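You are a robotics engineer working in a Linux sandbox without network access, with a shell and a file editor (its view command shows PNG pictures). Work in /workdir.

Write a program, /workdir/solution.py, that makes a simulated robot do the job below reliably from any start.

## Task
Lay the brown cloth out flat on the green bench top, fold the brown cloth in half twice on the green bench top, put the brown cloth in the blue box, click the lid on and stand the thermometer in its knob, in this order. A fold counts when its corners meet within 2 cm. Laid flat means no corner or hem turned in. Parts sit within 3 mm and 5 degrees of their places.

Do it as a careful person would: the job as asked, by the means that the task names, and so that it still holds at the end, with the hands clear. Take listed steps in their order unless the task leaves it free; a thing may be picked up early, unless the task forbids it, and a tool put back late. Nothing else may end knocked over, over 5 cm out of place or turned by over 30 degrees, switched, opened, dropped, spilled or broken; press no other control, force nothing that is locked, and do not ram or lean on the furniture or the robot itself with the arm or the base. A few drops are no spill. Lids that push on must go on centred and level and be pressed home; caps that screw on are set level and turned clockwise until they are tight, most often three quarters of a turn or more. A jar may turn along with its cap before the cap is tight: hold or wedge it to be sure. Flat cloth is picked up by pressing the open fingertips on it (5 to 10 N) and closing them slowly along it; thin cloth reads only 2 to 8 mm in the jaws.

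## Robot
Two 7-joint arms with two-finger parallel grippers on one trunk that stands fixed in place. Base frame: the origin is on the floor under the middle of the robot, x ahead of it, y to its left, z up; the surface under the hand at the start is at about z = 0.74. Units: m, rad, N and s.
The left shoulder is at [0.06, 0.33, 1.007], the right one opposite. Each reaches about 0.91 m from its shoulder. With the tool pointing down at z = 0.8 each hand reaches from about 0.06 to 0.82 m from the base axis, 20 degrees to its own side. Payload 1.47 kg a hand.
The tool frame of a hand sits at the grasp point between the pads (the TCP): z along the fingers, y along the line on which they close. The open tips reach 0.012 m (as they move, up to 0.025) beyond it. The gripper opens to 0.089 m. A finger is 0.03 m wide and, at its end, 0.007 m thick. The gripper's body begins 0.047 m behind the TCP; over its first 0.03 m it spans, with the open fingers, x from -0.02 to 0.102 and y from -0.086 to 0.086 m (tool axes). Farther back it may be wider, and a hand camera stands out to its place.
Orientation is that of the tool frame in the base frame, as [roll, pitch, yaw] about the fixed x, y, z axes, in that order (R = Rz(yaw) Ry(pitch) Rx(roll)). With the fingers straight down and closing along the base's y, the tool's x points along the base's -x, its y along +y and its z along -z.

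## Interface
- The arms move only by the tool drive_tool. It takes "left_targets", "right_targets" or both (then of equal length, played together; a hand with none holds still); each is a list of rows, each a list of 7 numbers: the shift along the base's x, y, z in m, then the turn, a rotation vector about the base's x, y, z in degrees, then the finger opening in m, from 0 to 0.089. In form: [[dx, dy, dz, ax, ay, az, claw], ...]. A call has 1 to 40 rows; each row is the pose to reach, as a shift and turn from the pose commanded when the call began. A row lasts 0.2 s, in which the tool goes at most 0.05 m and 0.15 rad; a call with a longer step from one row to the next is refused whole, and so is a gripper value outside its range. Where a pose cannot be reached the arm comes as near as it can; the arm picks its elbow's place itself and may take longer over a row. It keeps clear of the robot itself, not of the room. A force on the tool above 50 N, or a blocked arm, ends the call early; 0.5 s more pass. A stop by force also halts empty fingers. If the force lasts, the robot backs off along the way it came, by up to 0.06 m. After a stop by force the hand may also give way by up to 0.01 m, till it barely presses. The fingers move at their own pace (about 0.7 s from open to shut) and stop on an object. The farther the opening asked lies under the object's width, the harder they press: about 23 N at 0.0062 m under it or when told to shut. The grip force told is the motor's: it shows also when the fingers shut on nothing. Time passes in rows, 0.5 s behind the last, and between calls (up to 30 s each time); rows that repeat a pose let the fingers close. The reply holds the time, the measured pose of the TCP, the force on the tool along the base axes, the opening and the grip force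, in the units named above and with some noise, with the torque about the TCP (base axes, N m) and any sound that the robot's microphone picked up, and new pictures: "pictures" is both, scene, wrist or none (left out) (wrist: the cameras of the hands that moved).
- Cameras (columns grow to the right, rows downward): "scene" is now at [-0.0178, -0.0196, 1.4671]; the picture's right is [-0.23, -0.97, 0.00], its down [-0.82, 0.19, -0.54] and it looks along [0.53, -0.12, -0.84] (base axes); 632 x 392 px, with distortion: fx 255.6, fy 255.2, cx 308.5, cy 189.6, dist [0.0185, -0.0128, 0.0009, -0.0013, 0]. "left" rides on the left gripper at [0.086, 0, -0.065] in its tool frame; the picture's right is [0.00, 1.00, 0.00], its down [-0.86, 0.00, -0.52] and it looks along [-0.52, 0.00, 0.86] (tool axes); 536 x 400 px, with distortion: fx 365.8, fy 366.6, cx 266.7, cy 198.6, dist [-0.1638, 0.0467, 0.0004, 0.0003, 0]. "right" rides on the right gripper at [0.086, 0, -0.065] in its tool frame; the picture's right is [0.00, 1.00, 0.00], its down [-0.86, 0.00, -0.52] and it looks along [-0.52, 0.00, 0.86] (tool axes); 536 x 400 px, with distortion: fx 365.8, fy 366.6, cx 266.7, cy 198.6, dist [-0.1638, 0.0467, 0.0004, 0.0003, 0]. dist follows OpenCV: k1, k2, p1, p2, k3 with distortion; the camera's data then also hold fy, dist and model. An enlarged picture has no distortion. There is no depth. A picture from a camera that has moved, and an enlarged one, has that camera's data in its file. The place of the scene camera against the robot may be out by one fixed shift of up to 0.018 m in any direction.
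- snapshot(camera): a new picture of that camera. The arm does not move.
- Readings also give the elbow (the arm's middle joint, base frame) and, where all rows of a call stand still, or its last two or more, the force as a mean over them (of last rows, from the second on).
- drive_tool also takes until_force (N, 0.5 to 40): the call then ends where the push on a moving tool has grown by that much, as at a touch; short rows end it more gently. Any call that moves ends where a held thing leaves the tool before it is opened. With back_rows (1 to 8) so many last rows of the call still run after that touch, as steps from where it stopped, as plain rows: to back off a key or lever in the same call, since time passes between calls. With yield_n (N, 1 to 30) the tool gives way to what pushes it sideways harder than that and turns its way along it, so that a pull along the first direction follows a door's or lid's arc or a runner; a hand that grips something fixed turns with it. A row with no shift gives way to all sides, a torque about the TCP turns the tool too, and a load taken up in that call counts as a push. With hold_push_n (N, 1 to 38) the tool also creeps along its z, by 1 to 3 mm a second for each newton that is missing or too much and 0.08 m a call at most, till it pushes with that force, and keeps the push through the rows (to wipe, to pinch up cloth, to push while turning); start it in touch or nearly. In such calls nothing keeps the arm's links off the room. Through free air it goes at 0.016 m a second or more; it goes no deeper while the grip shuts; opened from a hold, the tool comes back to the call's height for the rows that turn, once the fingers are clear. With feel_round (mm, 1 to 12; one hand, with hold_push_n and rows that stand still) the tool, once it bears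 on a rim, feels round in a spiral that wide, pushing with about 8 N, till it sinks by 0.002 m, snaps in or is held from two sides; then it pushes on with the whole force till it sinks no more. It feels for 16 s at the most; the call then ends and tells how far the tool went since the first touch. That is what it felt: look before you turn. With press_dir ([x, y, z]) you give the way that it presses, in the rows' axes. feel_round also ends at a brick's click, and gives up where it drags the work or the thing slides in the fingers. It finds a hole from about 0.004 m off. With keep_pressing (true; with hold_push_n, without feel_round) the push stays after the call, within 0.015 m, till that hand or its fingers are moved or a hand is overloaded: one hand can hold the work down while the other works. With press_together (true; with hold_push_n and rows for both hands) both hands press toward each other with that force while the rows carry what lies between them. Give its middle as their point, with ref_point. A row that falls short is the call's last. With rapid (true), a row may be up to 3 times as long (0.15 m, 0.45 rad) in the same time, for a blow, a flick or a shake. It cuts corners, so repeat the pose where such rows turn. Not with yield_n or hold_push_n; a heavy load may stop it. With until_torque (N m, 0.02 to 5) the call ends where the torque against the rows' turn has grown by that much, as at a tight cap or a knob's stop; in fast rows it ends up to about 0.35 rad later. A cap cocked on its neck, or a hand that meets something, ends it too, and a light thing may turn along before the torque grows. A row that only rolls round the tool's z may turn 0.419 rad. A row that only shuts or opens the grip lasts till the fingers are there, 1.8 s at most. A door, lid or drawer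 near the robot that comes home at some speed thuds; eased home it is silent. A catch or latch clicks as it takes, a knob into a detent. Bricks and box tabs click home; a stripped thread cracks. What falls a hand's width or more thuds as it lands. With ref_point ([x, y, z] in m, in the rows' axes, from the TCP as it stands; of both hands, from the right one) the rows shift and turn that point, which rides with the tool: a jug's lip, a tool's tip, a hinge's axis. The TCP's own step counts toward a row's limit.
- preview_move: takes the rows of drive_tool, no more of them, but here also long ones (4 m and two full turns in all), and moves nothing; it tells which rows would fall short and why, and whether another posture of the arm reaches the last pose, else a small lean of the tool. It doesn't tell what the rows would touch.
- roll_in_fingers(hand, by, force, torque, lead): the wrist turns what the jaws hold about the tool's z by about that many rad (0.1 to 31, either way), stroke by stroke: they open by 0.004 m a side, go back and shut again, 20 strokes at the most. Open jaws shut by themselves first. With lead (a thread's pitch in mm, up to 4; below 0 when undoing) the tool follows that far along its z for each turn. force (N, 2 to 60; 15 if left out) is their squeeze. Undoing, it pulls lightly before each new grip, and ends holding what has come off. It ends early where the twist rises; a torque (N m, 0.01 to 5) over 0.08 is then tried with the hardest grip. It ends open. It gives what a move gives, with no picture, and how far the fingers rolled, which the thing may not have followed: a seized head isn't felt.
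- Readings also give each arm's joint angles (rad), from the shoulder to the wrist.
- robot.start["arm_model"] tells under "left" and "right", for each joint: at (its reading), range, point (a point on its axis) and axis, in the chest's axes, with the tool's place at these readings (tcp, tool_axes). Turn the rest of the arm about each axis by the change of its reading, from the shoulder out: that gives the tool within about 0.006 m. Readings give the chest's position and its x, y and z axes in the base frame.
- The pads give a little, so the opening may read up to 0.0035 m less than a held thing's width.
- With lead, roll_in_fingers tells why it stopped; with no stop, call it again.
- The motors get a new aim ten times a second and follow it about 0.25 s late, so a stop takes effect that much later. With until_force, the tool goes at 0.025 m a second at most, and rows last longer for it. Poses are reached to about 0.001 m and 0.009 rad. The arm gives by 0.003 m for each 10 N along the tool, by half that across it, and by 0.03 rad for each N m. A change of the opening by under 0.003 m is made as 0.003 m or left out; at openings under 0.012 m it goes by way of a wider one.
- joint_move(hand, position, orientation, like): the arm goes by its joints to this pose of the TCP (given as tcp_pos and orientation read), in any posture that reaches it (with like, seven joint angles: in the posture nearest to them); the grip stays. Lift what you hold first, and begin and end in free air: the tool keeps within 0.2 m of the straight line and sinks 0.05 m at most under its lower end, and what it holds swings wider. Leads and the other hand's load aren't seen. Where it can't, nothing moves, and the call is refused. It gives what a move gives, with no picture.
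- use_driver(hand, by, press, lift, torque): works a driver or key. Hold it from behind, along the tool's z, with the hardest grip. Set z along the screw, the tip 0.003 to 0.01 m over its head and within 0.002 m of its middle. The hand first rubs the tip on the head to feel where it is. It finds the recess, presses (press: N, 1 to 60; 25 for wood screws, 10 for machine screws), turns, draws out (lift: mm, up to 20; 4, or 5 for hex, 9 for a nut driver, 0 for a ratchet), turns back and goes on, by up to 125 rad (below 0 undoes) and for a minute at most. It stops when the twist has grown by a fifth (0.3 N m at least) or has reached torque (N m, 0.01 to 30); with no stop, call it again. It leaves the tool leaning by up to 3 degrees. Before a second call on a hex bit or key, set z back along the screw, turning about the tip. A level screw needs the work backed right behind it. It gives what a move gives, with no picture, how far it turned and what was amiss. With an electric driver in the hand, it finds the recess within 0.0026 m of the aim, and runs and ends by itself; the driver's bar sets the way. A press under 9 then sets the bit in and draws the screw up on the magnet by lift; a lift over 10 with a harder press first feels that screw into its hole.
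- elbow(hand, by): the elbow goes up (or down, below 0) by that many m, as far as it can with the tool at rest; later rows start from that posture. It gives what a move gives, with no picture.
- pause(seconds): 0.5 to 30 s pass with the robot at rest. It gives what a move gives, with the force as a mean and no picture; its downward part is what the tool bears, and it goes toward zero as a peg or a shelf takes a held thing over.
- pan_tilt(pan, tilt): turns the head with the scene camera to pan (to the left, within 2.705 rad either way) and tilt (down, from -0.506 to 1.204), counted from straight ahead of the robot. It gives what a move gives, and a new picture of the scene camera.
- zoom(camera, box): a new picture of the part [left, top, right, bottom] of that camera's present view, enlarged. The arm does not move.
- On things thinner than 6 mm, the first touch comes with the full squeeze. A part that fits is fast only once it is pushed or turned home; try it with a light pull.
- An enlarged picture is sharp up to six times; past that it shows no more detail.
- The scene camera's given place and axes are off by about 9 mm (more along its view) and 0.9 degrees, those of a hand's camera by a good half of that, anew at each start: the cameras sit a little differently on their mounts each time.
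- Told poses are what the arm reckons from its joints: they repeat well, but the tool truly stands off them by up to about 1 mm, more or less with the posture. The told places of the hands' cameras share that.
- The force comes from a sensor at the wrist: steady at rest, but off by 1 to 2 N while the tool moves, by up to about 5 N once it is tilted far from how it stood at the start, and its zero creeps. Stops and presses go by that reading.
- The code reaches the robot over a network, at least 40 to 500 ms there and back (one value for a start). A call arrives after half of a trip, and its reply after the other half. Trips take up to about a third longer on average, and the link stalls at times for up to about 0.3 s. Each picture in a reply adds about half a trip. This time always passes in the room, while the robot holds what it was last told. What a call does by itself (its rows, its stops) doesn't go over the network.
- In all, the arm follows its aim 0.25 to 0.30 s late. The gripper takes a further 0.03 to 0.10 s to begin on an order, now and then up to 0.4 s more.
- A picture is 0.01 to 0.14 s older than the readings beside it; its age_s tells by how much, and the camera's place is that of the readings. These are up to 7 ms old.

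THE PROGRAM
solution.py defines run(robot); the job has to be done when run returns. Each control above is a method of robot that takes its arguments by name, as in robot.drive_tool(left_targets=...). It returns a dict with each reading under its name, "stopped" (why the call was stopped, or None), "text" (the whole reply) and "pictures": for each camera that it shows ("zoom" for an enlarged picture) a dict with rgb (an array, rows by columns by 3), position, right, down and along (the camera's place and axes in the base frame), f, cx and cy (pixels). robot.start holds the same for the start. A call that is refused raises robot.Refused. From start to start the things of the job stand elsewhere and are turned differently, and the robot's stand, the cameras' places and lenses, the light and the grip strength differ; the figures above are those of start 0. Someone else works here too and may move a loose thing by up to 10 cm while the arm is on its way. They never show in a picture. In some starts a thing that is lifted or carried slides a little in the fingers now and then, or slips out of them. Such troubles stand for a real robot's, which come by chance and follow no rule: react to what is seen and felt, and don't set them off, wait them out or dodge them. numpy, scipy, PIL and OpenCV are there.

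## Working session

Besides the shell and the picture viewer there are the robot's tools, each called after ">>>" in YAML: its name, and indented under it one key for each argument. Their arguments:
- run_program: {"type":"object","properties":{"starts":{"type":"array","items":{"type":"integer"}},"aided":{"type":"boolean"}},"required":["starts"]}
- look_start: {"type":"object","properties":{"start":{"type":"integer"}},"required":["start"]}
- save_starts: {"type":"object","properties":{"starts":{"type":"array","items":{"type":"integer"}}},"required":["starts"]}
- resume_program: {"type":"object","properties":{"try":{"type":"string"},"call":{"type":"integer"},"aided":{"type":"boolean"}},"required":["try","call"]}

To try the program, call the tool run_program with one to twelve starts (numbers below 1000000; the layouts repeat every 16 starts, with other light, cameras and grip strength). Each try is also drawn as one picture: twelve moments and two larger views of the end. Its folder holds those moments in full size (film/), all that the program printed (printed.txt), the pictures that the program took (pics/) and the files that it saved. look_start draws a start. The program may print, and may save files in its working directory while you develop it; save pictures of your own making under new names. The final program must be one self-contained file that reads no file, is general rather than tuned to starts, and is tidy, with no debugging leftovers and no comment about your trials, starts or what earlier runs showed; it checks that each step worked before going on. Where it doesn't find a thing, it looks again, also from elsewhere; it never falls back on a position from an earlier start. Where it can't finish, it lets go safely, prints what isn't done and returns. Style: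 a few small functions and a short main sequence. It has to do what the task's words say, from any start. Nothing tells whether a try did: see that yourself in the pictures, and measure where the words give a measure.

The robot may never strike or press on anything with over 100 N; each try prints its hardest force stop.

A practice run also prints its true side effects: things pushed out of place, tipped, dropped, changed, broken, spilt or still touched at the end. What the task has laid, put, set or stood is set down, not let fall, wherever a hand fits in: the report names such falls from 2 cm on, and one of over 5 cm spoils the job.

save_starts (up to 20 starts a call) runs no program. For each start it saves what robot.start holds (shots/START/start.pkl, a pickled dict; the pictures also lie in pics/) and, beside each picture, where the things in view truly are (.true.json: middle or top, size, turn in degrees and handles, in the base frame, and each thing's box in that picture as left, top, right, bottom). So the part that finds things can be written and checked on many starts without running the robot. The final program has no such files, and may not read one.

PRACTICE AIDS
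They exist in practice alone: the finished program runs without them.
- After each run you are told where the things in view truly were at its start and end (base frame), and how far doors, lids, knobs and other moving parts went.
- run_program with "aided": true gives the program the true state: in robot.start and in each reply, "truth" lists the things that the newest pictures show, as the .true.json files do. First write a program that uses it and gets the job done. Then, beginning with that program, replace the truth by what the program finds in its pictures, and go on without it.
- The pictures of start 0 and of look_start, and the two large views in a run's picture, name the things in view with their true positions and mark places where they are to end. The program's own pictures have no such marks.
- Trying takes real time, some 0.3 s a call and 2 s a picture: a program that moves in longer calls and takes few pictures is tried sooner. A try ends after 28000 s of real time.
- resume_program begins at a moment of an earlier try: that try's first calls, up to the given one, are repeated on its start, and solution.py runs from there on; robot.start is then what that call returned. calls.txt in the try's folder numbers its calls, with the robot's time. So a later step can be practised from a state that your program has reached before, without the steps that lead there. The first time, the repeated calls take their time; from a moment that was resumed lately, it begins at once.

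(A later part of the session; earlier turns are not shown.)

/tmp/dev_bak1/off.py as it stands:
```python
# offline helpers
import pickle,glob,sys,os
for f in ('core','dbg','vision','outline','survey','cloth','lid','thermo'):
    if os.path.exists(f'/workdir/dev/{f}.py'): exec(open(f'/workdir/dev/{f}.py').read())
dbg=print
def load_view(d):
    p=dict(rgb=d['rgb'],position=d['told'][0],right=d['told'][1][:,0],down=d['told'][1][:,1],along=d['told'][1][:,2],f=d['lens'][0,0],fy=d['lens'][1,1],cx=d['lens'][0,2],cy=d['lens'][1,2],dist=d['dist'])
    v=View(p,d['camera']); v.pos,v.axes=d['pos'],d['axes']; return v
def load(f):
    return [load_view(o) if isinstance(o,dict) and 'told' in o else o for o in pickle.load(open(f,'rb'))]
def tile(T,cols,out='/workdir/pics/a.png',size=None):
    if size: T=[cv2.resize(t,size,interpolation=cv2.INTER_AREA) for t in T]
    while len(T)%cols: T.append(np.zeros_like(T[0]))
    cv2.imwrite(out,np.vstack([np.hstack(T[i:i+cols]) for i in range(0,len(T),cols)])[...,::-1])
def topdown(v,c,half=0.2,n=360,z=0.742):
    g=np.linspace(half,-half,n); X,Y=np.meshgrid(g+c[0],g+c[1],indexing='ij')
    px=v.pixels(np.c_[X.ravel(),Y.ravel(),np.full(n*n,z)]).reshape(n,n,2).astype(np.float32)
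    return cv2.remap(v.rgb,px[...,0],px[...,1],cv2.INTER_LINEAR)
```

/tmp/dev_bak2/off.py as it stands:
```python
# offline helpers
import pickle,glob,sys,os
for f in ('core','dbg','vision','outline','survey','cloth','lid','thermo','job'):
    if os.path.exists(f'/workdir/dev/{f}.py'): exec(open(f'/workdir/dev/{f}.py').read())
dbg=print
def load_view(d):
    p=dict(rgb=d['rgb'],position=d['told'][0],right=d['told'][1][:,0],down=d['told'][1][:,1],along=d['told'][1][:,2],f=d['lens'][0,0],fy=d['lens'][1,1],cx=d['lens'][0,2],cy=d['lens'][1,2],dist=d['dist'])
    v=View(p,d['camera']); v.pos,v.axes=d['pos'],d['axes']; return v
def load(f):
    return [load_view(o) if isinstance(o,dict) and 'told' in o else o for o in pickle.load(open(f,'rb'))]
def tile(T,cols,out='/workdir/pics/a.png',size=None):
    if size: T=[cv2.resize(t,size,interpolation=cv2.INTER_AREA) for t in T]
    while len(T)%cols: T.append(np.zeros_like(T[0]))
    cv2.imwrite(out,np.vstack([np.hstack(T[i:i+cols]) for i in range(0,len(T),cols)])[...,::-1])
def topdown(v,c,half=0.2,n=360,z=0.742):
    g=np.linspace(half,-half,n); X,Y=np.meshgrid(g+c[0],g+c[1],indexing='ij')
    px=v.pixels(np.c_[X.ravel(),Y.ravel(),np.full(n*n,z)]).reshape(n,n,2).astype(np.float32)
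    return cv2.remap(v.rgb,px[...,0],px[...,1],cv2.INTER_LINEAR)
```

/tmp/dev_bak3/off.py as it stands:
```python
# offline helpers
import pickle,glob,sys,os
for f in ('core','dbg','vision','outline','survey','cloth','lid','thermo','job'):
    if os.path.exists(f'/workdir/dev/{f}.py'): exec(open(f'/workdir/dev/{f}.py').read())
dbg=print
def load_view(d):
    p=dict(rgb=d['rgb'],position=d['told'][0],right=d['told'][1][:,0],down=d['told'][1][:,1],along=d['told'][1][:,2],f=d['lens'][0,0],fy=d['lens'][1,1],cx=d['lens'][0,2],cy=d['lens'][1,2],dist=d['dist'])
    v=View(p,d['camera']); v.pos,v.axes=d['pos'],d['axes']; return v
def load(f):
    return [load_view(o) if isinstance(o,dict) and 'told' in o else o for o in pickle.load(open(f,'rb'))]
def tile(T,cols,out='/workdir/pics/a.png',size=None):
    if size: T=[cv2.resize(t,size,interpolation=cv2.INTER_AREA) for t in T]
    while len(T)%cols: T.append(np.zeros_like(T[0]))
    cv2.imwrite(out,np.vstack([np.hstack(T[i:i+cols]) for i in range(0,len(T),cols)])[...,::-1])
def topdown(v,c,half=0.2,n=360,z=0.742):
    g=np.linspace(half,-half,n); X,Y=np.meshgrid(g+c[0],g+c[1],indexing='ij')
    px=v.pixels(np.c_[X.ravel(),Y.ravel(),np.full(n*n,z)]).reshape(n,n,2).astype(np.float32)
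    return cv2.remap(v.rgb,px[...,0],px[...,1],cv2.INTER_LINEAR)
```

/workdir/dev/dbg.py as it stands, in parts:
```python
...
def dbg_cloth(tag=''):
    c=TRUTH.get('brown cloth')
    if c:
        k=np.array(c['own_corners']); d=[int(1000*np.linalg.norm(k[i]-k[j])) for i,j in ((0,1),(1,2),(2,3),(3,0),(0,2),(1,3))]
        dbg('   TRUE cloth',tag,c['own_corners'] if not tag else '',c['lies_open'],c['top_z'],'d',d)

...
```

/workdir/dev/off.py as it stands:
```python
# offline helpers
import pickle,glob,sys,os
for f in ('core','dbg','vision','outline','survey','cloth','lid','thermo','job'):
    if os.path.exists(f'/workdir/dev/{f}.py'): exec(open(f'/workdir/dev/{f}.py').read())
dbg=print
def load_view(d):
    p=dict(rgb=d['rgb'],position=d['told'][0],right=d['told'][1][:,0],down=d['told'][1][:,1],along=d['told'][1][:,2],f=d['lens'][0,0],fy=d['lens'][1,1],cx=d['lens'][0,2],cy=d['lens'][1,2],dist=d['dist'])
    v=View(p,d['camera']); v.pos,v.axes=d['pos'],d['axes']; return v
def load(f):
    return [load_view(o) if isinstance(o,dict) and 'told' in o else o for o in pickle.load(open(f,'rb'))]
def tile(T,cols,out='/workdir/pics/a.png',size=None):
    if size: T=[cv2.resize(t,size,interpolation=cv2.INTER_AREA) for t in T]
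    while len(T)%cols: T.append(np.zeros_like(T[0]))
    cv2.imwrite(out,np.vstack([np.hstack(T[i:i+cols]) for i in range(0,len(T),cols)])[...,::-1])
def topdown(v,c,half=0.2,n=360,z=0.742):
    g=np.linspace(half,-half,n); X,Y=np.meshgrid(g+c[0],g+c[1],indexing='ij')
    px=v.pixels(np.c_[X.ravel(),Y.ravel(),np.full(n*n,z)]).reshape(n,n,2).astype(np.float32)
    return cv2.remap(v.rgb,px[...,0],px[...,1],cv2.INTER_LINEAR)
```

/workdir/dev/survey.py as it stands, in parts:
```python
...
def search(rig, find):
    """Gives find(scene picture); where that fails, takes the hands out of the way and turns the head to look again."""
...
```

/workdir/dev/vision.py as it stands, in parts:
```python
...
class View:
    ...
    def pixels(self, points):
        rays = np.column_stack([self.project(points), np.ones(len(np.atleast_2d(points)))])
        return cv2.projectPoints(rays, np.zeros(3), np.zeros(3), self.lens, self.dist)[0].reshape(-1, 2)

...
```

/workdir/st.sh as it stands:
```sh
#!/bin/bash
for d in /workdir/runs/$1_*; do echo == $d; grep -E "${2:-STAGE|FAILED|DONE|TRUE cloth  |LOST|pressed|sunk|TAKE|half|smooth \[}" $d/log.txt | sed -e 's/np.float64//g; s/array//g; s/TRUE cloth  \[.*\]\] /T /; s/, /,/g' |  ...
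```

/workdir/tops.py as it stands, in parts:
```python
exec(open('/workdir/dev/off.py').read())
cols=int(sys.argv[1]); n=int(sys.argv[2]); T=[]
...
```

>>> run_program:
  starts: [0,1,3,4,6,7,9,11]
  aided: true

```text
start 0: the program ran to its end; ended at 591 s after 238 calls; force stops 0; side effects: none; picture: runs/029_start0/film.png
truly, at the start (base frame, m): brown cloth middle [0.44, -0.105, 0.758], its own corners [[0.477, -0.031, 0.741], [0.545, -0.1, 0.742], [0.331, -0.171, 0.741], [0.345, 0.009, 0.742]], 33% lying open; green bench top top [0.6, -0.1, 0.74], turned -90.0 degrees; blue box top [0.47, -0.425, 0.798], turned -90.0 degrees; thermometer middle [0.311, 0.16, 0.76], turned 68.0 degrees; white lid middle [0.599, 0.144, 0.76], turned 70.0 degrees; blue box middle [0.47, -0.425, 0.791], turned -90.0 degrees; thermometer stand middle [0.33, 0.225, 0.758], turned -90.0 degrees
truly, at the end (base frame, m): brown cloth middle [0.491, -0.064, 0.743], its own corners [[0.605, 0.028, 0.741], [0.622, -0.192, 0.741], [0.331, -0.222, 0.741], [0.336, 0.099, 0.747]], 92% lying open; green bench top top [0.6, -0.1, 0.74], turned -90.0 degrees; blue box top [0.47, -0.425, 0.798], turned -90.0 degrees; thermometer middle [0.311, 0.16, 0.76], turned 68.0 degrees; white lid middle [0.6, 0.284, 0.76], turned 90.0 degrees; blue box middle [0.47, -0.425, 0.791], turned -90.0 degrees; thermometer stand middle [0.33, 0.225, 0.758], turned -90.0 degrees
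Trouble: the cloth does not come out neat
Not done: folding and packing the cloth; clicking the lid on; standing the thermometer in the knob

start 1: the program ran to its end; ended at 493 s after 223 calls; force stops 0; side effects: cb cloth on the floor; picture: runs/029_start1/film.png
truly, at the start (base frame, m): brown cloth middle [0.533, 0.068, 0.755], its own corners [[0.577, 0.116, 0.741], [0.644, 0.084, 0.744], [0.451, -0.044, 0.741], [0.462, 0.175, 0.742]], 37% lying open; green bench top top [0.65, 0.05, 0.74], turned -90.0 degrees; blue box top [0.52, -0.275, 0.798], turned -90.0 degrees; thermometer middle [0.434, 0.282, 0.76], turned -84.0 degrees; white lid middle [0.706, 0.415, 0.76], turned -58.0 degrees; blue box middle [0.52, -0.275, 0.791], turned -90.0 degrees; thermometer stand middle [0.386, 0.375, 0.758], turned -94.0 degrees
truly, at the end (base frame, m): 
Trouble: the cloth is not in view
Not done: folding and packing the cloth; clicking the lid on; standing the thermometer in the knob

start 3: the program ran to its end; ended at 546 s after 279 calls; force stops 0; side effects: none; picture: runs/029_start3/film.png
truly, at the start (base frame, m): brown cloth middle [0.485, 0.02, 0.756], its own corners [[0.538, 0.059, 0.741], [0.59, 0.013, 0.741], [0.404, -0.063, 0.741], [0.453, 0.128, 0.742]], 29% lying open; green bench top top [0.65, 0.05, 0.74], turned -90.0 degrees; blue box top [0.52, -0.275, 0.798], turned -90.0 degrees; thermometer middle [0.421, 0.217, 0.76], turned 108.0 degrees; white lid middle [0.707, 0.322, 0.76], turned 110.0 degrees; thermometer stand middle [0.38, 0.375, 0.758], turned -90.0 degrees; blue box middle [0.52, -0.275, 0.791], turned -90.0 degrees
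truly, at the end (base frame, m): brown cloth middle [0.518, -0.289, 0.803], its own corners [[0.592, -0.202, 0.803], [0.592, -0.215, 0.808], [0.604, -0.22, 0.799], [0.588, -0.205, 0.8]], 27% lying open; green bench top top [0.65, 0.05, 0.74], turned -90.0 degrees; thermometer middle [0.52, -0.274, 0.868], turned 25.0 degrees; white lid middle [0.52, -0.275, 0.854], turned 90.0 degrees; thermometer stand middle [0.38, 0.375, 0.758], turned -90.0 degrees; blue box middle [0.52, -0.275, 0.791], turned -90.0 degrees
Done.

start 4: the program ran to its end; ended at 438 s after 224 calls; force stops 0; side effects: none; picture: runs/029_start4/film.png
truly, at the start (base frame, m): brown cloth middle [0.487, -0.034, 0.757], its own corners [[0.529, 0.016, 0.741], [0.589, -0.031, 0.741], [0.406, -0.157, 0.742], [0.424, 0.081, 0.742]], 33% lying open; green bench top top [0.6, 0.0, 0.74], turned -90.0 degrees; blue box top [0.47, -0.325, 0.798], turned -90.0 degrees; thermometer middle [0.302, 0.284, 0.768], turned 79.0 degrees; white lid middle [0.588, 0.375, 0.76], turned 116.0 degrees; thermometer stand middle [0.324, 0.321, 0.758], turned -111.0 degrees; blue box middle [0.47, -0.325, 0.791], turned -90.0 degrees
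truly, at the end (base frame, m): brown cloth middle [0.478, -0.337, 0.803], its own corners [[0.559, -0.257, 0.799], [0.556, -0.259, 0.801], [0.556, -0.264, 0.807], [0.552, -0.269, 0.811]], 25% lying open; green bench top top [0.6, 0.0, 0.74], turned -90.0 degrees; thermometer middle [0.47, -0.325, 0.868], turned 25.0 degrees; white lid middle [0.47, -0.325, 0.854], turned 90.0 degrees; blue box middle [0.47, -0.325, 0.791], turned -90.0 degrees; thermometer stand middle [0.324, 0.321, 0.758], turned -111.0 degrees
Done.

start 6: the program ran to its end; ended at 461 s after 222 calls; force stops 0; side effects: none; picture: runs/029_start6/film.png
truly, at the start (base frame, m): brown cloth middle [0.515, 0.082, 0.756], its own corners [[0.569, 0.121, 0.741], [0.618, 0.088, 0.752], [0.45, -0.022, 0.741], [0.506, 0.191, 0.742]], 33% lying open; green bench top top [0.65, 0.05, 0.74], turned -90.0 degrees; blue box top [0.52, -0.275, 0.798], turned -90.0 degrees; thermometer middle [0.492, 0.308, 0.76], turned 58.0 degrees; white lid middle [0.773, 0.264, 0.76], turned -107.0 degrees; blue box middle [0.52, -0.275, 0.791], turned -90.0 degrees; thermometer stand middle [0.38, 0.375, 0.758], turned -90.0 degrees
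truly, at the end (base frame, m): brown cloth middle [0.506, 0.084, 0.743], its own corners [[0.348, -0.081, 0.746], [0.346, 0.245, 0.743], [0.646, 0.25, 0.745], [0.648, -0.05, 0.757]], 93% lying open; green bench top top [0.65, 0.05, 0.74], turned -90.0 degrees; blue box top [0.52, -0.275, 0.798], turned -90.0 degrees; thermometer middle [0.492, 0.308, 0.76], turned 58.0 degrees; white lid middle [0.734, 0.443, 0.76], turned -89.0 degrees; thermometer stand middle [0.38, 0.375, 0.758], turned -90.0 degrees; blue box middle [0.52, -0.275, 0.791], turned -90.0 degrees
Trouble: the cloth does not come out neat
Not done: folding and packing the cloth; clicking the lid on; standing the thermometer in the knob

start 7: the program ran to its end; ended at 619 s after 251 calls; force stops 0; side effects: none; picture: runs/029_start7/film.png
truly, at the start (base frame, m): brown cloth middle [0.442, 0.07, 0.758], its own corners [[0.457, 0.14, 0.741], [0.532, 0.1, 0.741], [0.34, -0.013, 0.741], [0.354, 0.171, 0.742]], 31% lying open; green bench top top [0.6, 0.05, 0.74], turned -90.0 degrees; blue box top [0.47, -0.275, 0.798], turned -90.0 degrees; thermometer middle [0.291, 0.289, 0.76], turned -15.0 degrees; white lid middle [0.652, 0.374, 0.76], turned 45.0 degrees; blue box middle [0.47, -0.275, 0.791], turned -90.0 degrees; thermometer stand middle [0.341, 0.375, 0.758], turned -81.0 degrees
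truly, at the end (base frame, m): brown cloth middle [0.51, 0.086, 0.75], its own corners [[0.542, 0.039, 0.741], [0.603, 0.037, 0.741], [0.607, 0.027, 0.742], [0.591, 0.035, 0.744]], 25% lying open; green bench top top [0.6, 0.05, 0.74], turned -90.0 degrees; blue box top [0.47, -0.275, 0.798], turned -90.0 degrees; thermometer middle [0.311, 0.49, 0.76], turned -115.0 degrees; white lid middle [0.651, 0.435, 0.76], turned 90.0 degrees; thermometer stand middle [0.341, 0.375, 0.758], turned -81.0 degrees; blue box middle [0.47, -0.275, 0.791], turned -90.0 degrees
Trouble: the cloth does not come out neat
Not done: folding and packing the cloth; clicking the lid on; standing the thermometer in the knob

start 9: the program ran to its end; ended at 579 s after 235 calls; force stops 0; side effects: none; picture: runs/029_start9/film.png
truly, at the start (base frame, m): brown cloth middle [0.428, 0.004, 0.756], its own corners [[0.463, 0.061, 0.741], [0.537, 0.034, 0.744], [0.334, -0.088, 0.743], [0.336, 0.098, 0.742]], 32% lying open; green bench top top [0.6, 0.05, 0.74], turned -90.0 degrees; blue box top [0.47, -0.275, 0.798], turned -90.0 degrees; thermometer middle [0.362, 0.386, 0.768], turned -112.0 degrees; white lid middle [0.626, 0.288, 0.76], turned 164.0 degrees; blue box middle [0.47, -0.275, 0.791], turned -90.0 degrees; thermometer stand middle [0.372, 0.415, 0.758], turned -94.0 degrees
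truly, at the end (base frame, m): brown cloth middle [0.52, 0.07, 0.743], its own corners [[0.419, -0.077, 0.745], [0.423, -0.067, 0.762], [0.698, 0.086, 0.75], [0.7, 0.086, 0.741]], 51% lying open; green bench top top [0.6, 0.05, 0.74], turned -90.0 degrees; blue box top [0.47, -0.275, 0.798], turned -90.0 degrees; thermometer middle [0.362, 0.386, 0.768], turned -112.0 degrees; white lid middle [0.624, 0.448, 0.76], turned 180.0 degrees; thermometer stand middle [0.372, 0.415, 0.758], turned -94.0 degrees; blue box middle [0.47, -0.275, 0.791], turned -90.0 degrees
Trouble: the cloth does not come out neat
Not done: folding and packing the cloth; clicking the lid on; standing the thermometer in the knob

start 11: the program ran to its end; ended at 534 s after 250 calls; force stops 0; side effects: none; picture: runs/029_start11/film.png
truly, at the start (base frame, m): brown cloth middle [0.58, 0.005, 0.756], its own corners [[0.616, 0.06, 0.741], [0.668, 0.025, 0.741], [0.488, -0.059, 0.741], [0.506, 0.12, 0.742]], 31% lying open; green bench top top [0.7, 0.0, 0.74], turned -90.0 degrees; blue box top [0.57, -0.325, 0.798], turned -90.0 degrees; thermometer middle [0.431, 0.18, 0.76], turned 160.0 degrees; white lid middle [0.677, 0.335, 0.76], turned 147.0 degrees; blue box middle [0.57, -0.325, 0.791], turned -90.0 degrees; thermometer stand middle [0.43, 0.325, 0.758], turned -90.0 degrees
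truly, at the end (base frame, m): brown cloth middle [0.551, 0.057, 0.744], its own corners [[0.711, 0.197, 0.758], [0.646, -0.072, 0.762], [0.382, -0.093, 0.744], [0.484, 0.124, 0.741]], 83% lying open; green bench top top [0.7, 0.0, 0.74], turned -90.0 degrees; blue box top [0.57, -0.325, 0.798], turned -90.0 degrees; thermometer middle [0.51, 0.416, 0.76], turned 78.0 degrees; white lid middle [0.697, 0.394, 0.76], turned -180.0 degrees; thermometer stand middle [0.43, 0.325, 0.758], turned -90.0 degrees; blue box middle [0.57, -0.325, 0.791], turned -90.0 degrees
Trouble: the cloth does not come out neat
Not done: folding and packing the cloth; clicking the lid on; standing the thermometer in the knob
```

```bash
cd /workdir; cat > dig.py <<'E'
import sys,re,glob,ast,numpy as np
for d in sorted(glob.glob(f'/workdir/runs/{sys.argv[1]}_*'),key=lambda d:int(d.split('start')[1])):
    print('==',d.split('/')[-1]); o=''; k=None
    for l in open(d+'/log.txt'):
        if 'TRUE cloth  [' in l:
            k=np.array(ast.literal_eval(re.search(r'\[\[.*\]\]',l).group(0))); op=re.search(r'\]\] (\S+)',l).group(1)
            if len(k)==4:
                D=np.linalg.norm(k[:,None]-k,axis=2)*1000; z=((k[:,2]-k[:,2].min())*1000).round().astype(int).tolist()
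                if D.max()<90: T='all %.0f'%D.max()
                elif min(max(D[0,1],D[2,3]),max(D[1,2],D[3,0]))<45 and D.max()>280: T='pairs %.0f'%min(max(D[0,1],D[2,3]),max(D[1,2],D[3,0]))
                else: T='open %s diag %.0f z%s'%(op,min(D[0,2],D[1,3]),z)
            else: T='?'
            if k[:,2].min()>0.79: print('  ',o,'-> box',T,'top',l.split(']]')[1].split()[1]); o=''
        elif l.startswith('STAGE'): print('  ',o,'->',T,'|',seen,'|',l.strip()); o=''
        elif 'SEEN' in l: seen=' '.join(re.findall(r'(?:blunt|dent|bulge) 0\.(\d\d\d)',l))
        elif re.match(r'\[\d+\] pinch<',l): o+=' '+'/'.join('%.1f'%(float(x)*1000) for x in re.findall(r' w(0\.\d+)',l))
        elif l.startswith(('FAILED','LOST')): print('  ',o,l.strip()[:130]); o=''
        elif l.startswith('DONE') and ('close' in l or 'knob' in l): print('  ',l.strip())
E
python3 dig.py 029
```

```text
== 029_start0
    -> open 0.33 diag 202 z[0, 1, 0, 1] | 016 019 023 | STAGE -1 real 81
    2.3 2.3 -> open 0.82 diag 338 z[0, 0, 0, 2] | 019 020 012 | STAGE -1 real 264
    2.7 FAILED the right hand fell short of its aim
    -> open 0.81 diag 341 z[1, 0, 0, 2] | 022 018 011 | STAGE -1 real 450
    2.3 2.7 -> open 0.76 diag 223 z[2, 8, 0, 1] | 030 020 011 | STAGE -1 real 604
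    2.3 0.0 0.4 5.7 FAILED a move was cut short: stopped in row 26 (right hand): the held thing left the tool; the commanded pose is now the measured 
    -> open 0.18 diag 90 z[0, 2, 6, 5] | 027 035 017 | STAGE -1 real 919
    7.6 -> open 0.16 diag 64 z[0, 12, 0, 16] | 036 019 021 | STAGE -1 real 1041
    4.9 FAILED the left hand fell short of its aim
    -> open 0.21 diag 118 z[1, 11, 0, 18] | 051 039 011 | STAGE -1 real 1131
    4.2 1.5 2.3 -> open 0.32 diag 167 z[6, 0, 1, 27] | 033 035 034 | STAGE -1 real 1438
    2.7/1.9 -> open 0.72 diag 338 z[3, 0, 0, 4] | 025 019 020 | STAGE -1 real 1568
    1.9 FAILED the right hand fell short of its aim
    -> open 0.72 diag 326 z[4, 0, 0, 8] | 027 021 017 | STAGE -1 real 1629
    2.3 2.7 -> open 0.84 diag 332 z[0, 4, 0, 11] | 013 012 006 | STAGE -1 real 1734
    0.0/2.7 2.3 FAILED the cloth does not come out neat
== 029_start1
    -> open 0.37 diag 203 z[0, 3, 0, 1] | 094 082 015 | STAGE -1 real 123
    2.0/3.5 -> open 0.37 diag 203 z[0, 3, 0, 1] | 021 014 015 | STAGE -1 real 267
    2.3/2.3 -> open 0.37 diag 203 z[0, 3, 0, 1] | 041 035 006 | STAGE -1 real 490
    0.0/2.0 2.0 -> open 0.37 diag 203 z[0, 3, 0, 1] | 013 009 006 | STAGE -1 real 640
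    2.3/2.9 -> open 0.37 diag 203 z[0, 3, 0, 1] | 014 010 005 | STAGE -1 real 749
    2.3/1.7 FAILED a move was cut short: stopped in row 29 (right hand): the held thing left the tool; the commanded pose is now the measured 
    -> open 0.37 diag 203 z[0, 3, 0, 1] | 027 022 010 | STAGE -1 real 881
    7.2 -> open 0.37 diag 203 z[0, 3, 0, 1] | 035 018 014 | STAGE -1 real 1022
    3.5 0.0 0.0 0.0 FAILED the fingers do not catch the cloth
    -> open 0.37 diag 203 z[0, 3, 0, 1] | 036 028 013 | STAGE -1 real 1232
    6.1 0.0 0.0 0.0 FAILED the fingers do not catch the cloth
    -> open 0.37 diag 203 z[0, 3, 0, 1] | 017 012 013 | STAGE -1 real 1424
    6.1 0.0 0.0 0.0 FAILED the fingers do not catch the cloth
    FAILED the cloth is not in view
== 029_start3
    -> open 0.29 diag 179 z[0, 0, 0, 1] | 026 046 020 | STAGE -1 real 118
    2.5 0.0 0.0 0.0 FAILED the fingers do not catch the cloth
    -> open 0.34 diag 222 z[1, 0, 1, 1] | 093 075 012 | STAGE -1 real 311
    3.1 2.5 -> open 0.95 diag 426 z[0, 0, 15, 0] | 019 012 010 | STAGE -1 real 571
    2.8/1.5 2.5 -> open 0.97 diag 449 z[7, 0, 17, 0] | 004 003 007 | STAGE 0 real 729
    2.8/2.5 -> pairs 22 | 006 005 005 | STAGE 1 real 843
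    1.9/4.7 -> all 20 | 003 002 011 | STAGE 2 real 992
    3.1 FAILED the fingers do not catch the cloth
    -> all 20 | 003 004 012 | STAGE 2 real 1063
    3.1 FAILED the fingers do not catch the cloth
    -> all 20 | 003 012 012 | STAGE 2 real 1126
    3.1 FAILED the fingers do not catch the cloth
    -> all 21 | 003 011 012 | STAGE 2 real 1193
    3.7 -> box all 22 top 0.829
   DONE close_box real 1378
   DONE stand_in_knob real 1472
== 029_start4
    -> open 0.33 diag 199 z[0, 0, 1, 1] | 024 034 016 | STAGE -1 real 84
    1.2 2.0 0.0 2.3 -> open 0.79 diag 365 z[0, 2, 3, 0] | 008 027 017 | STAGE -1 real 463
    2.9/2.3 -> open 1.0 diag 457 z[0, 1, 5, 0] | 006 004 001 | STAGE 0 real 561
    2.9/2.3 -> pairs 7 | 002 001 007 | STAGE 1 real 684
    2.0/5.6 -> all 16 | 010 006 008 | STAGE 2 real 864
    3.2 FAILED the fingers do not catch the cloth
    -> all 16 | 006 005 012 | STAGE 2 real 939
    3.2 FAILED the fingers do not catch the cloth
    -> all 15 | 007 005 011 | STAGE 2 real 1007
    4.0 -> box all 19 top 0.827
   DONE close_box real 1197
   DONE stand_in_knob real 1298
== 029_start6
    -> open 0.33 diag 152 z[0, 11, 0, 1] | 044 043 018 | STAGE -1 real 78
    2.6 2.9 -> open 0.82 diag 398 z[0, 0, 0, 0] | 008 017 020 | STAGE -1 real 271
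    2.6/0.0 0.0 2.9 -> open 0.74 diag 338 z[4, 1, 5, 0] | 021 019 008 | STAGE -1 real 574
    1.9/2.6 -> open 0.97 diag 424 z[3, 0, 4, 15] | 017 012 003 | STAGE -1 real 698
    2.9/2.9 -> open 0.93 diag 414 z[4, 6, 0, 16] | 021 014 010 | STAGE -1 real 814
    1.9/2.9 -> open 0.94 diag 416 z[5, 4, 0, 16] | 018 012 006 | STAGE -1 real 921
    1.9/2.6 -> open 0.98 diag 423 z[0, 3, 3, 12] | 017 012 003 | STAGE -1 real 1027
    1.9/2.6 -> open 0.92 diag 366 z[4, 3, 0, 17] | 023 021 004 | STAGE -1 real 1123
    1.9/2.9 -> open 0.91 diag 371 z[4, 5, 2, 0] | 068 046 004 | STAGE -1 real 1220
    1.6/2.9 2.6 -> open 0.92 diag 395 z[4, 2, 0, 15] | 021 014 003 | STAGE -1 real 1366
    2.6/2.9 -> open 0.94 diag 424 z[1, 2, 0, 12] | 019 013 025 | STAGE -1 real 1466
    2.6/2.6 FAILED the cloth does not come out neat
== 029_start7
    -> open 0.31 diag 192 z[0, 0, 0, 1] | 018 021 013 | STAGE -1 real 127
    2.6 3.5 -> open 0.83 diag 352 z[0, 3, 4, 7] | 034 024 017 | STAGE -1 real 412
    2.9/1.6 1.9 -> open 0.97 diag 448 z[3, 4, 10, 0] | 004 003 005 | STAGE 0 real 544
    2.6/2.6 -> pairs 33 | 013 012 008 | STAGE 1 real 652
    1.9/9.6 -> open 0.31 diag 102 z[0, 5, 0, 0] | 087 065 015 | STAGE -1 real 776
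    2.6 0.0 1.9 -> open 0.65 diag 239 z[0, 3, 0, 0] | 046 059 009 | STAGE -1 real 1015
    2.6/1.3 2.6 -> open 0.93 diag 390 z[2, 8, 0, 0] | 024 025 006 | STAGE -1 real 1182
    1.3/2.6 1.9 -> open 0.96 diag 397 z[7, 6, 0, 0] | 027 020 006 | STAGE -1 real 1323
    2.6/2.6 -> open 0.96 diag 363 z[5, 5, 0, 0] | 043 030 002 | STAGE -1 real 1418
    2.9/2.6 -> open 0.98 diag 452 z[4, 0, 2, 2] | 003 003 003 | STAGE 0 real 1507
    2.6/2.6 -> pairs 14 | 006 004 009 | STAGE 1 real 1590
    3.5/5.1 FAILED the cloth does not come out neat
== 029_start9
    -> open 0.32 diag 197 z[0, 3, 2, 1] | 045 031 018 | STAGE -1 real 84
    1.7 2.1 -> open 0.73 diag 328 z[0, 0, 11, 14] | 035 025 012 | STAGE -1 real 297
    2.3/3.6 -> open 0.89 diag 400 z[4, 13, 0, 1] | 004 007 015 | STAGE -1 real 501
    2.3/2.1 FAILED a move was cut short: stopped in row 28 (right hand): the held thing left the tool; the commanded pose is now the measured 
    -> open 0.15 diag 58 z[19, 27, 2, 0] | 039 026 020 | STAGE -1 real 645
    6.1 -> open 0.15 diag 47 z[0, 6, 3, 0] | 009 010 018 | STAGE -1 real 788
    4.8 0.0 0.0 0.0 FAILED the fingers do not catch the cloth
    -> open 0.15 diag 44 z[0, 0, 2, 0] | 014 012 018 | STAGE -1 real 1020
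    6.1 0.0 0.0 1.7 -> open 0.55 diag 200 z[0, 8, 0, 6] | 012 020 018 | STAGE -1 real 1302
    1.7/3.6 -> open 0.74 diag 321 z[7, 6, 0, 4] | 009 014 011 | STAGE -1 real 1407
    2.7/2.3 -> open 0.83 diag 352 z[4, 7, 0, 4] | 006 006 004 | STAGE -1 real 1513
    2.3 2.3 -> open 0.84 diag 387 z[0, 21, 7, 0] | 016 010 019 | STAGE -1 real 1639
    2.3/2.3 -> open 0.96 diag 441 z[0, 14, 8, 4] | 005 004 004 | STAGE 0 real 1720
    2.3/2.7 FAILED the cloth does not come out neat
== 029_start11
    -> open 0.31 diag 175 z[0, 0, 0, 1] | 026 042 015 | STAGE -1 real 129
    2.5 0.0 1.7 -> open 0.75 diag 335 z[8, 1, 0, 0] | 030 032 028 | STAGE -1 real 445
    2.0/2.5 -> open 0.78 diag 326 z[8, 0, 3, 14] | 014 011 009 | STAGE -1 real 566
    2.5/0.0 2.0 -> open 0.97 diag 423 z[15, 22, 0, 12] | 013 009 002 | STAGE -1 real 722
    2.0/1.1 2.0 -> open 0.98 diag 426 z[14, 22, 0, 12] | 011 008 003 | STAGE -1 real 874
    1.1/2.8 2.0 -> open 0.99 diag 420 z[6, 13, 0, 4] | 012 009 007 | STAGE -1 real 1046
    2.0/1.1 2.0 -> open 0.96 diag 420 z[5, 12, 0, 4] | 014 012 008 | STAGE -1 real 1184
    2.0/2.8 -> open 0.88 diag 374 z[11, 18, 0, 3] | 020 016 012 | STAGE -1 real 1297
    3.6 FAILED the right hand fell short of its aim
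    -> open 0.85 diag 367 z[15, 19, 0, 4] | 013 016 009 | STAGE -1 real 1359
    2.5/2.8 -> open 0.88 diag 302 z[17, 21, 7, 0] | 048 034 011 | STAGE -1 real 1450
    2.5/2.5 -> open 0.79 diag 241 z[18, 21, 4, 0] | 040 034 014 | STAGE -1 real 1528
    2.8 8.7 FAILED the cloth does not come out neat
```

```bash
cd /workdir && python3 /tmp/plans.py 8 200 runs/029_start0 runs/029_start1 runs/029_start9 runs/029_start7
```

```text
(no output)
```

View /workdir/pics/a.png

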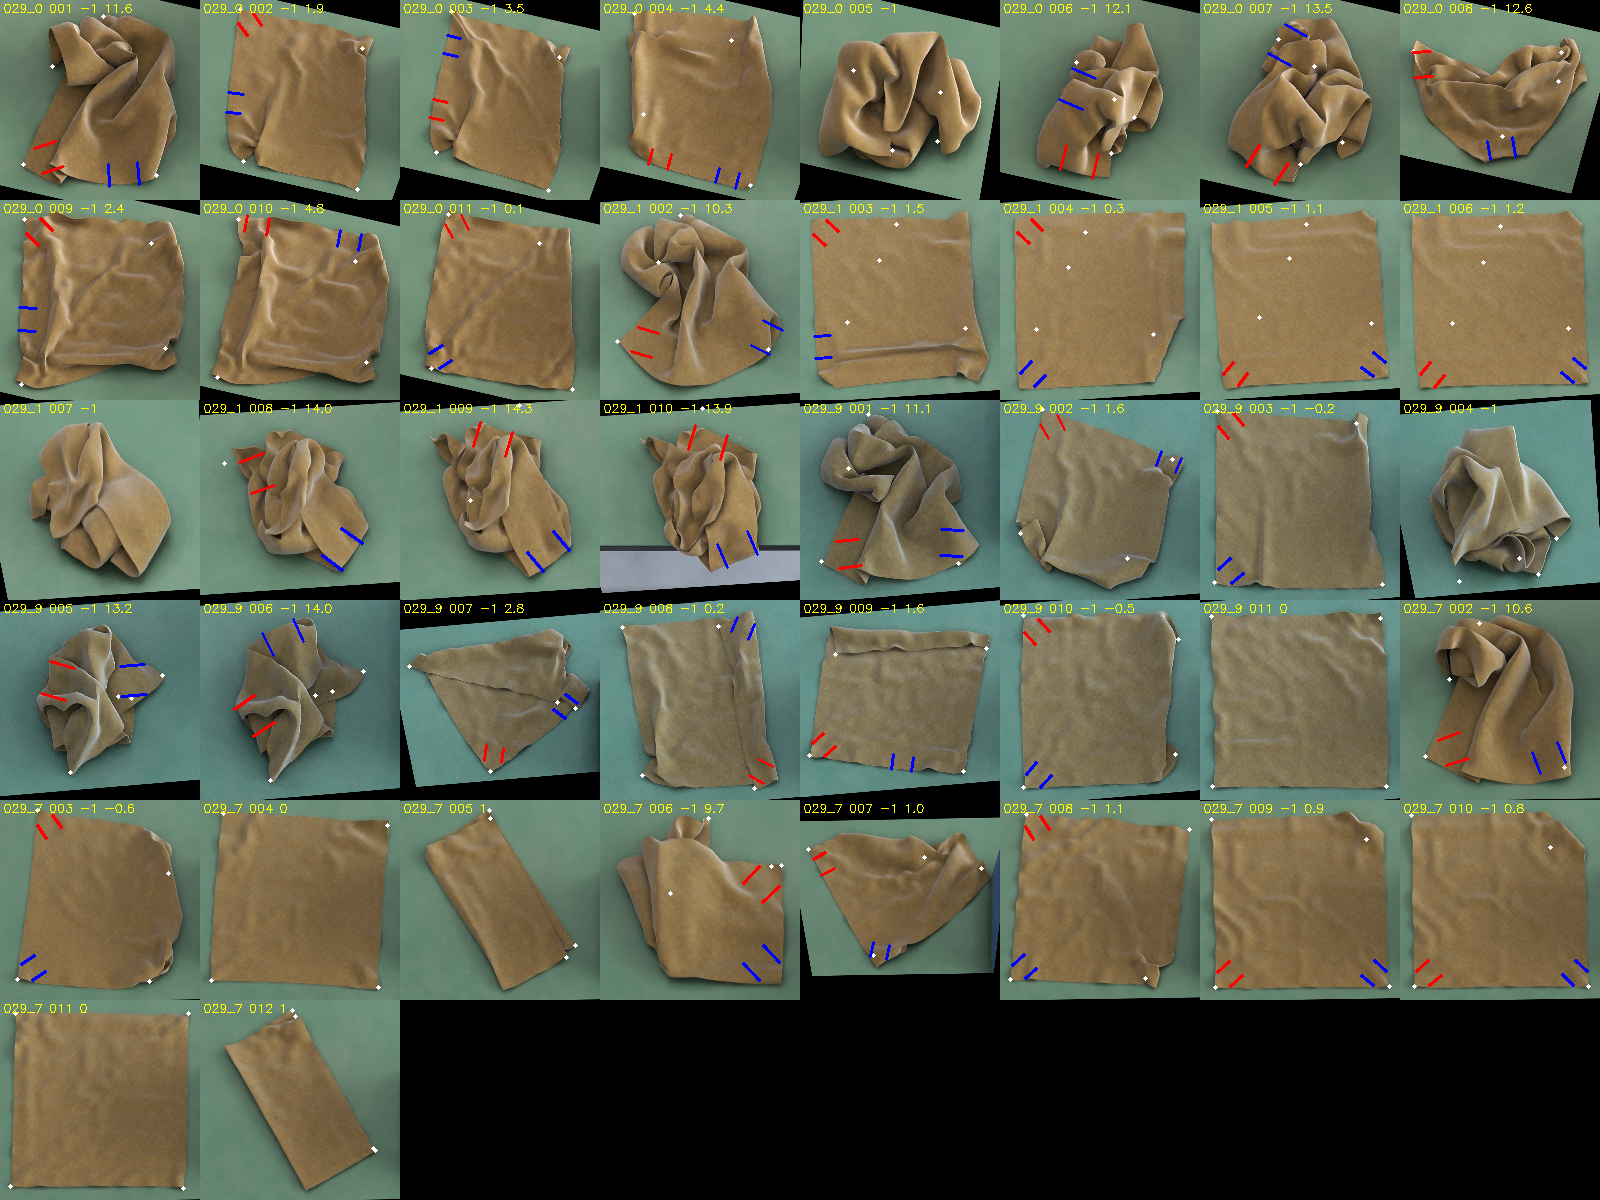

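```bash
cd /workdir && python3 /tmp/plans.py 8 200 runs/029_start6 runs/029_start11 runs/029_start3 runs/029_start4; for s in 0 1 9; do grep -B7 -A1 "FAILED a move" runs/029_start$s/log.txt | grep -v STATE | sed -e 's/np.float64//g; s/array//g; s/, /,/g' | cut -c1-260; echo; done;  for s in 0 11; do grep -B1 "FAILED the .* hand fell" runs/029_start$s/log.txt | sed -e 's/np.float64//g; s/array//g; s/, /,/g' | cut -c1-400; done
```

```text
[108] press<pinch<spread_once  t=230.5 | r [0.3664,-0.109,0.7663] y-195 l[0,1] F[-0.7,1.9,12.1] w0.0042
[109] pinch<spread_once<pack_cloth  t=231.8 | r [0.363,-0.1119,0.7814] y-195 l[0,0] F[0.2,0.5,-0.2] w0.0004
[110] go<pinch<spread_once  t=233.9 | r [0.3748,-0.1142,0.7697] y-195 l[0,0] F[0.1,0.4,-0.1] w0.0517
[111] press<pinch<spread_once  t=236.1 | r [0.3767,-0.1124,0.7625] y-195 l[0,0] F[-1.9,2.1,10.0] w0.0532
[112] press<pinch<spread_once  t=244.6 | r [0.3788,-0.1113,0.7663] y-195 l[1,0] F[1.3,3.2,9.4] w0.008
[113] pinch<spread_once<pack_cloth  t=245.9 | r [0.3756,-0.1132,0.7821] y-195 l[0,0] F[1.4,3.7,0.2] w0.0057
[114] go<through<lift  t=251.8 | l [0.7503,0.0281,1.0758] y180 l[35,-15] F[0.5,0.8,0.4] w0.0023 | r [0.7733,-0.1539,1.0749] y-180 l[32,8] F[0.5,0.3,-0.2] w0.0 stopped in row 26 (right hand): the held thing left the tool; the commanded pose is now the measured 
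FAILED a move was cut short: stopped in row 26 (right hand): the held thing left the tool; the commanded pose is now the measured one
[115] let_go<pack_cloth<persist  t=265.1 | l [0.7509,0.0279,0.7747] y180 l[35,-15] F[0.5,0.9,2.0] w0.0023 stopped in row 32 (left hand): FORCE

   stray 0
   TRUE cloth hover  0.37 0.791 d [74,231,219,129,203,203]
[127] go<pinch<spread_once  t=257.0 | l [0.6394,0.2275,0.7701] y41 l[0,0] F[0.9,-0.4,0.4] w0.0357 | r [0.3646,0.2127,0.771] y-222 l[0,0] F[0.0,0.5,0.7] w0.0365
[128] press<pinch<spread_once  t=259.1 | l [0.6407,0.227,0.7663] y41 l[0,0] F[-0.9,0.0,8.0] w0.036 | r [0.3655,0.2143,0.7668] y-222 l[0,0] F[0.0,-1.1,8.2] w0.0368
[129] press<pinch<spread_once  t=262.4 | l [0.6286,0.2172,0.7665] y41 l[1,0] F[2.1,0.7,7.9] w0.0035 | r [0.378,0.2043,0.7669] y-222 l[0,0] F[-1.7,1.0,8.4] w0.0017
[130] pinch<spread_once<pack_cloth  t=263.7 | l [0.6253,0.2161,0.7808] y41 l[0,0] F[0.9,-0.4,0.0] w0.0023 | r [0.3781,0.2009,0.7817] y-222 l[0,0] F[0.2,0.3,0.2] w0.0017
[131] go<through<lift  t=270.2 | l [0.7539,0.2059,1.0778] y128 l[23,-4] F[0.8,-0.3,0.0] w0.0023 | r [0.7525,-0.0451,1.0744] y-134 l[34,14] F[-1.1,-0.7,0.1] w0.0 stopped in row 29 (right hand): the held thing left the tool; the commanded pose is now the measure
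FAILED a move was cut short: stopped in row 29 (right hand): the held thing left the tool; the commanded pose is now the measured one
[132] let_go<pack_cloth<persist  t=283.3 | l [0.7546,0.2056,0.7774] y128 l[23,-4] F[0.9,-0.4,1.7] w0.0023 stopped in row 32 (left hand): FORCE

   stray 0
   TRUE cloth hover  0.89 0.765 d [262,307,316,320,449,400]
[79] go<pinch<spread_once  t=163.3 | l [0.6384,0.1997,0.7707] y40 l[0,0] F[0.7,0.6,0.3] w0.0353 | r [0.3667,0.199,0.7699] y-229 l[0,0] F[-0.3,-0.2,0.1] w0.0357
[80] press<pinch<spread_once  t=165.5 | l [0.64,0.1996,0.7658] y40 l[0,0] F[-1.7,0.1,8.9] w0.0357 | r [0.3671,0.2004,0.7658] y-229 l[0,0] F[-0.4,-1.3,7.6] w0.0359
[81] press<pinch<spread_once  t=168.9 | l [0.6276,0.1891,0.7659] y41 l[1,0] F[1.1,2.0,7.7] w0.0023 | r [0.3778,0.1892,0.766] y-229 l[0,0] F[-1.3,1.4,7.6] w0.0023
[82] pinch<spread_once<pack_cloth  t=170.4 | l [0.6247,0.189,0.7799] y41 l[0,0] F[0.3,0.4,0.3] w0.0023 | r [0.3778,0.1852,0.7799] y-229 l[0,0] F[-0.2,-0.1,-0.3] w0.0021
[83] go<through<lift  t=176.6 | l [0.7513,0.2083,1.0777] y128 l[22,-4] F[0.9,2.0,-0.4] w0.0023 | r [0.7368,-0.0383,1.0764] y-142 l[30,13] F[0.4,0.5,0.9] w0.0 stopped in row 28 (right hand): the held thing left the tool; the commanded pose is now the measured o
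FAILED a move was cut short: stopped in row 28 (right hand): the held thing left the tool; the commanded pose is now the measured one
[84] let_go<pack_cloth<persist  t=189.8 | l [0.7511,0.2084,0.7787] y128 l[23,-4] F[1.0,2.3,1.7] w0.0023 stopped in row 32 (left hand): FORCE

[68] go<hover<spread_once  t=125.0 | r [0.4598,-0.0146,0.9488] y-246 l[0,0] F[0.2,0.1,-0.3] w0.0464 right hand SHORT: row 21 (row 21: the arm would meet the other arm; short by 0.02 m and 0.122 rad)
FAILED the right hand fell short of its aim
--
[141] go<hover<spread_once  t=327.0 | l [0.3438,0.0225,0.9371] y157 l[0,0] F[-0.5,0.2,-0.3] w0.0437 left hand SHORT: row 12 (row 12: the arm would meet the other arm; short by 0.009 m and 0.017 rad)
FAILED the left hand fell short of its aim
--
[195] go<hover<spread_once  t=475.6 | r [0.4674,-0.0056,0.9411] y-252 l[0,0] F[-0.1,0.4,-0.3] w0.0445 right hand SHORT: row 21 (row 21: the arm would meet the other arm; short by 0.018 m and 0.105 rad)
FAILED the right hand fell short of its aim
[197] go<hover<spread_once  t=409.7 | r [0.4862,0.1117,0.9409] y-249 l[0,-1] F[-0.5,-0.6,-0.7] w0.0437 right hand SHORT: row 21 (row 21: the arm would meet the other arm; short by 0.022 m and 0.105 rad)
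FAILED the right hand fell short of its aim
```

View /workdir/pics/a.png

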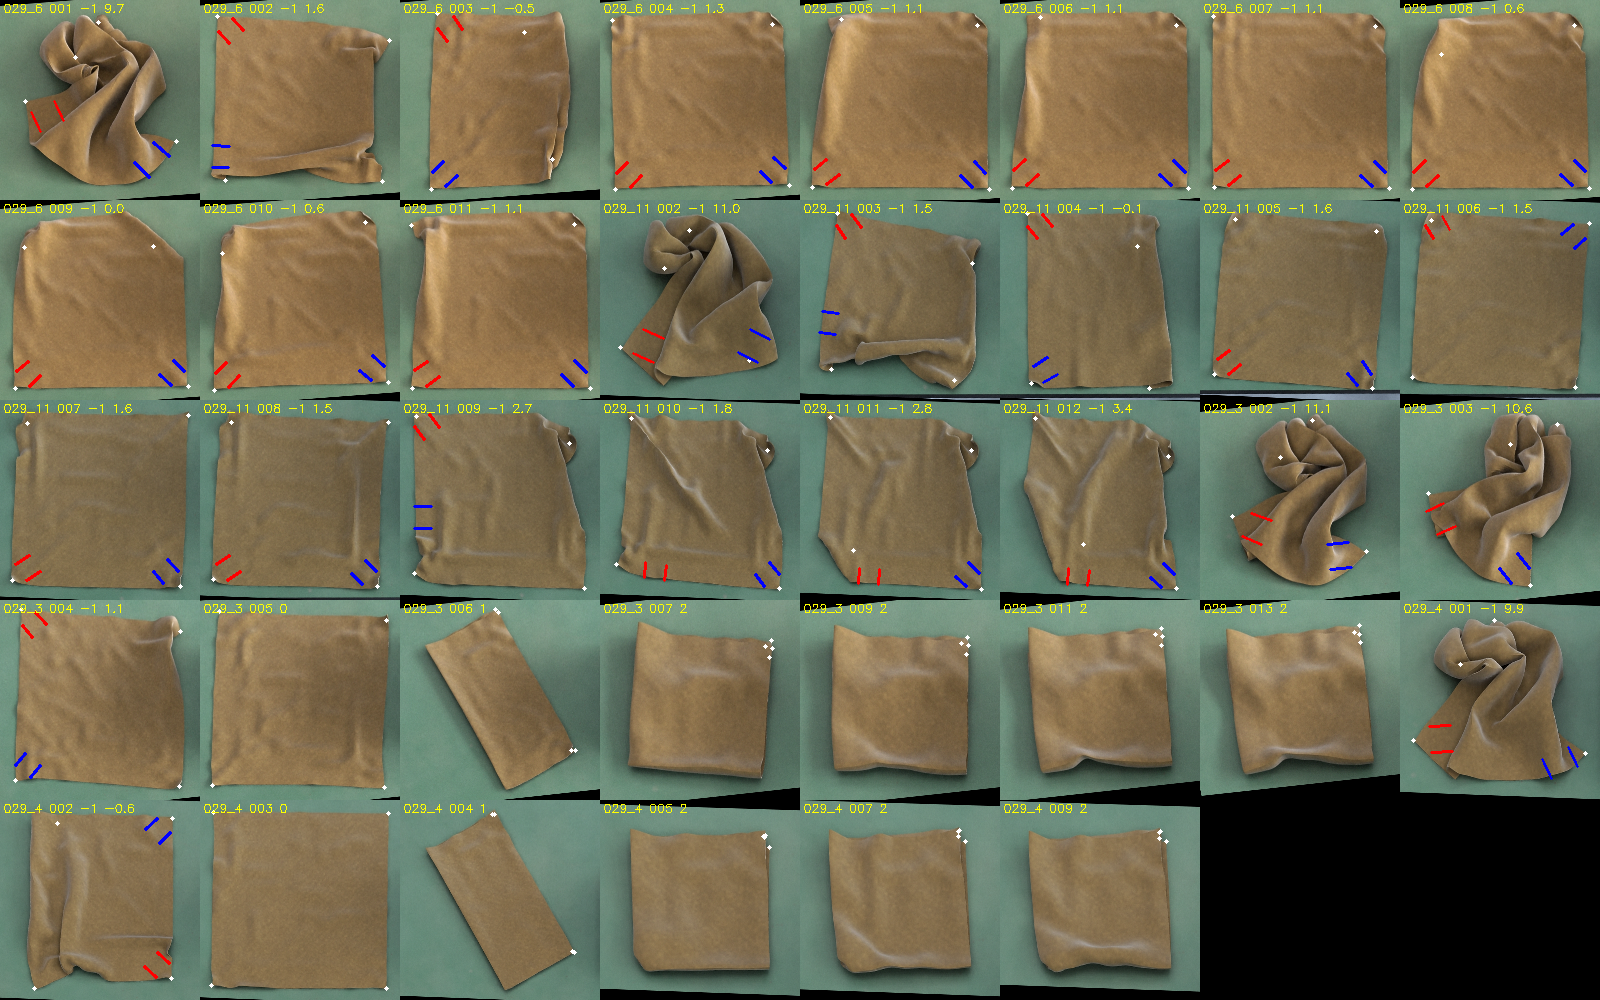

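```bash
cd /workdir && cat > /tmp/tipz.py <<'E'
exec(open('/workdir/dev/off.py').read())
T=[]
for a in sys.argv[2:]:
    r,n,ks=a.split(':')
    v,line,tr=load(f'runs/{r}/{int(n):03d}_cloth.pkl')
    for k in ks:
        P=np.array(tr['own_corners'][int(k)]); p=v.pixels([P])[0]; w=55
        im=cv2.getRectSubPix(v.rgb,(2*w,2*w),(float(p[0]),float(p[1]))); im=cv2.resize(im,(260,260),interpolation=cv2.INTER_CUBIC)
        im=np.clip((im.astype(float)-30)*1.5,0,255).astype(np.uint8)
        cv2.circle(im,(130,130),2,(255,0,0),-1); cv2.putText(im,'%s %s c%s z%d'%(r.replace('_start','_'),n,k,(P[2]-0.741)*1000),(3,12),0,0.4,(255,255,0),1); T.append(im)
tile(T,int(sys.argv[1]))
E
python3 /tmp/tipz.py 6 029_start6:2:0123 029_start6:3:03 029_start6:4:23 029_start6:5:23 029_start6:7:23 029_start11:3:0123 029_start11:4:03 029_start11:5:0123 029_start11:7:01
```

```text
(no output)
```

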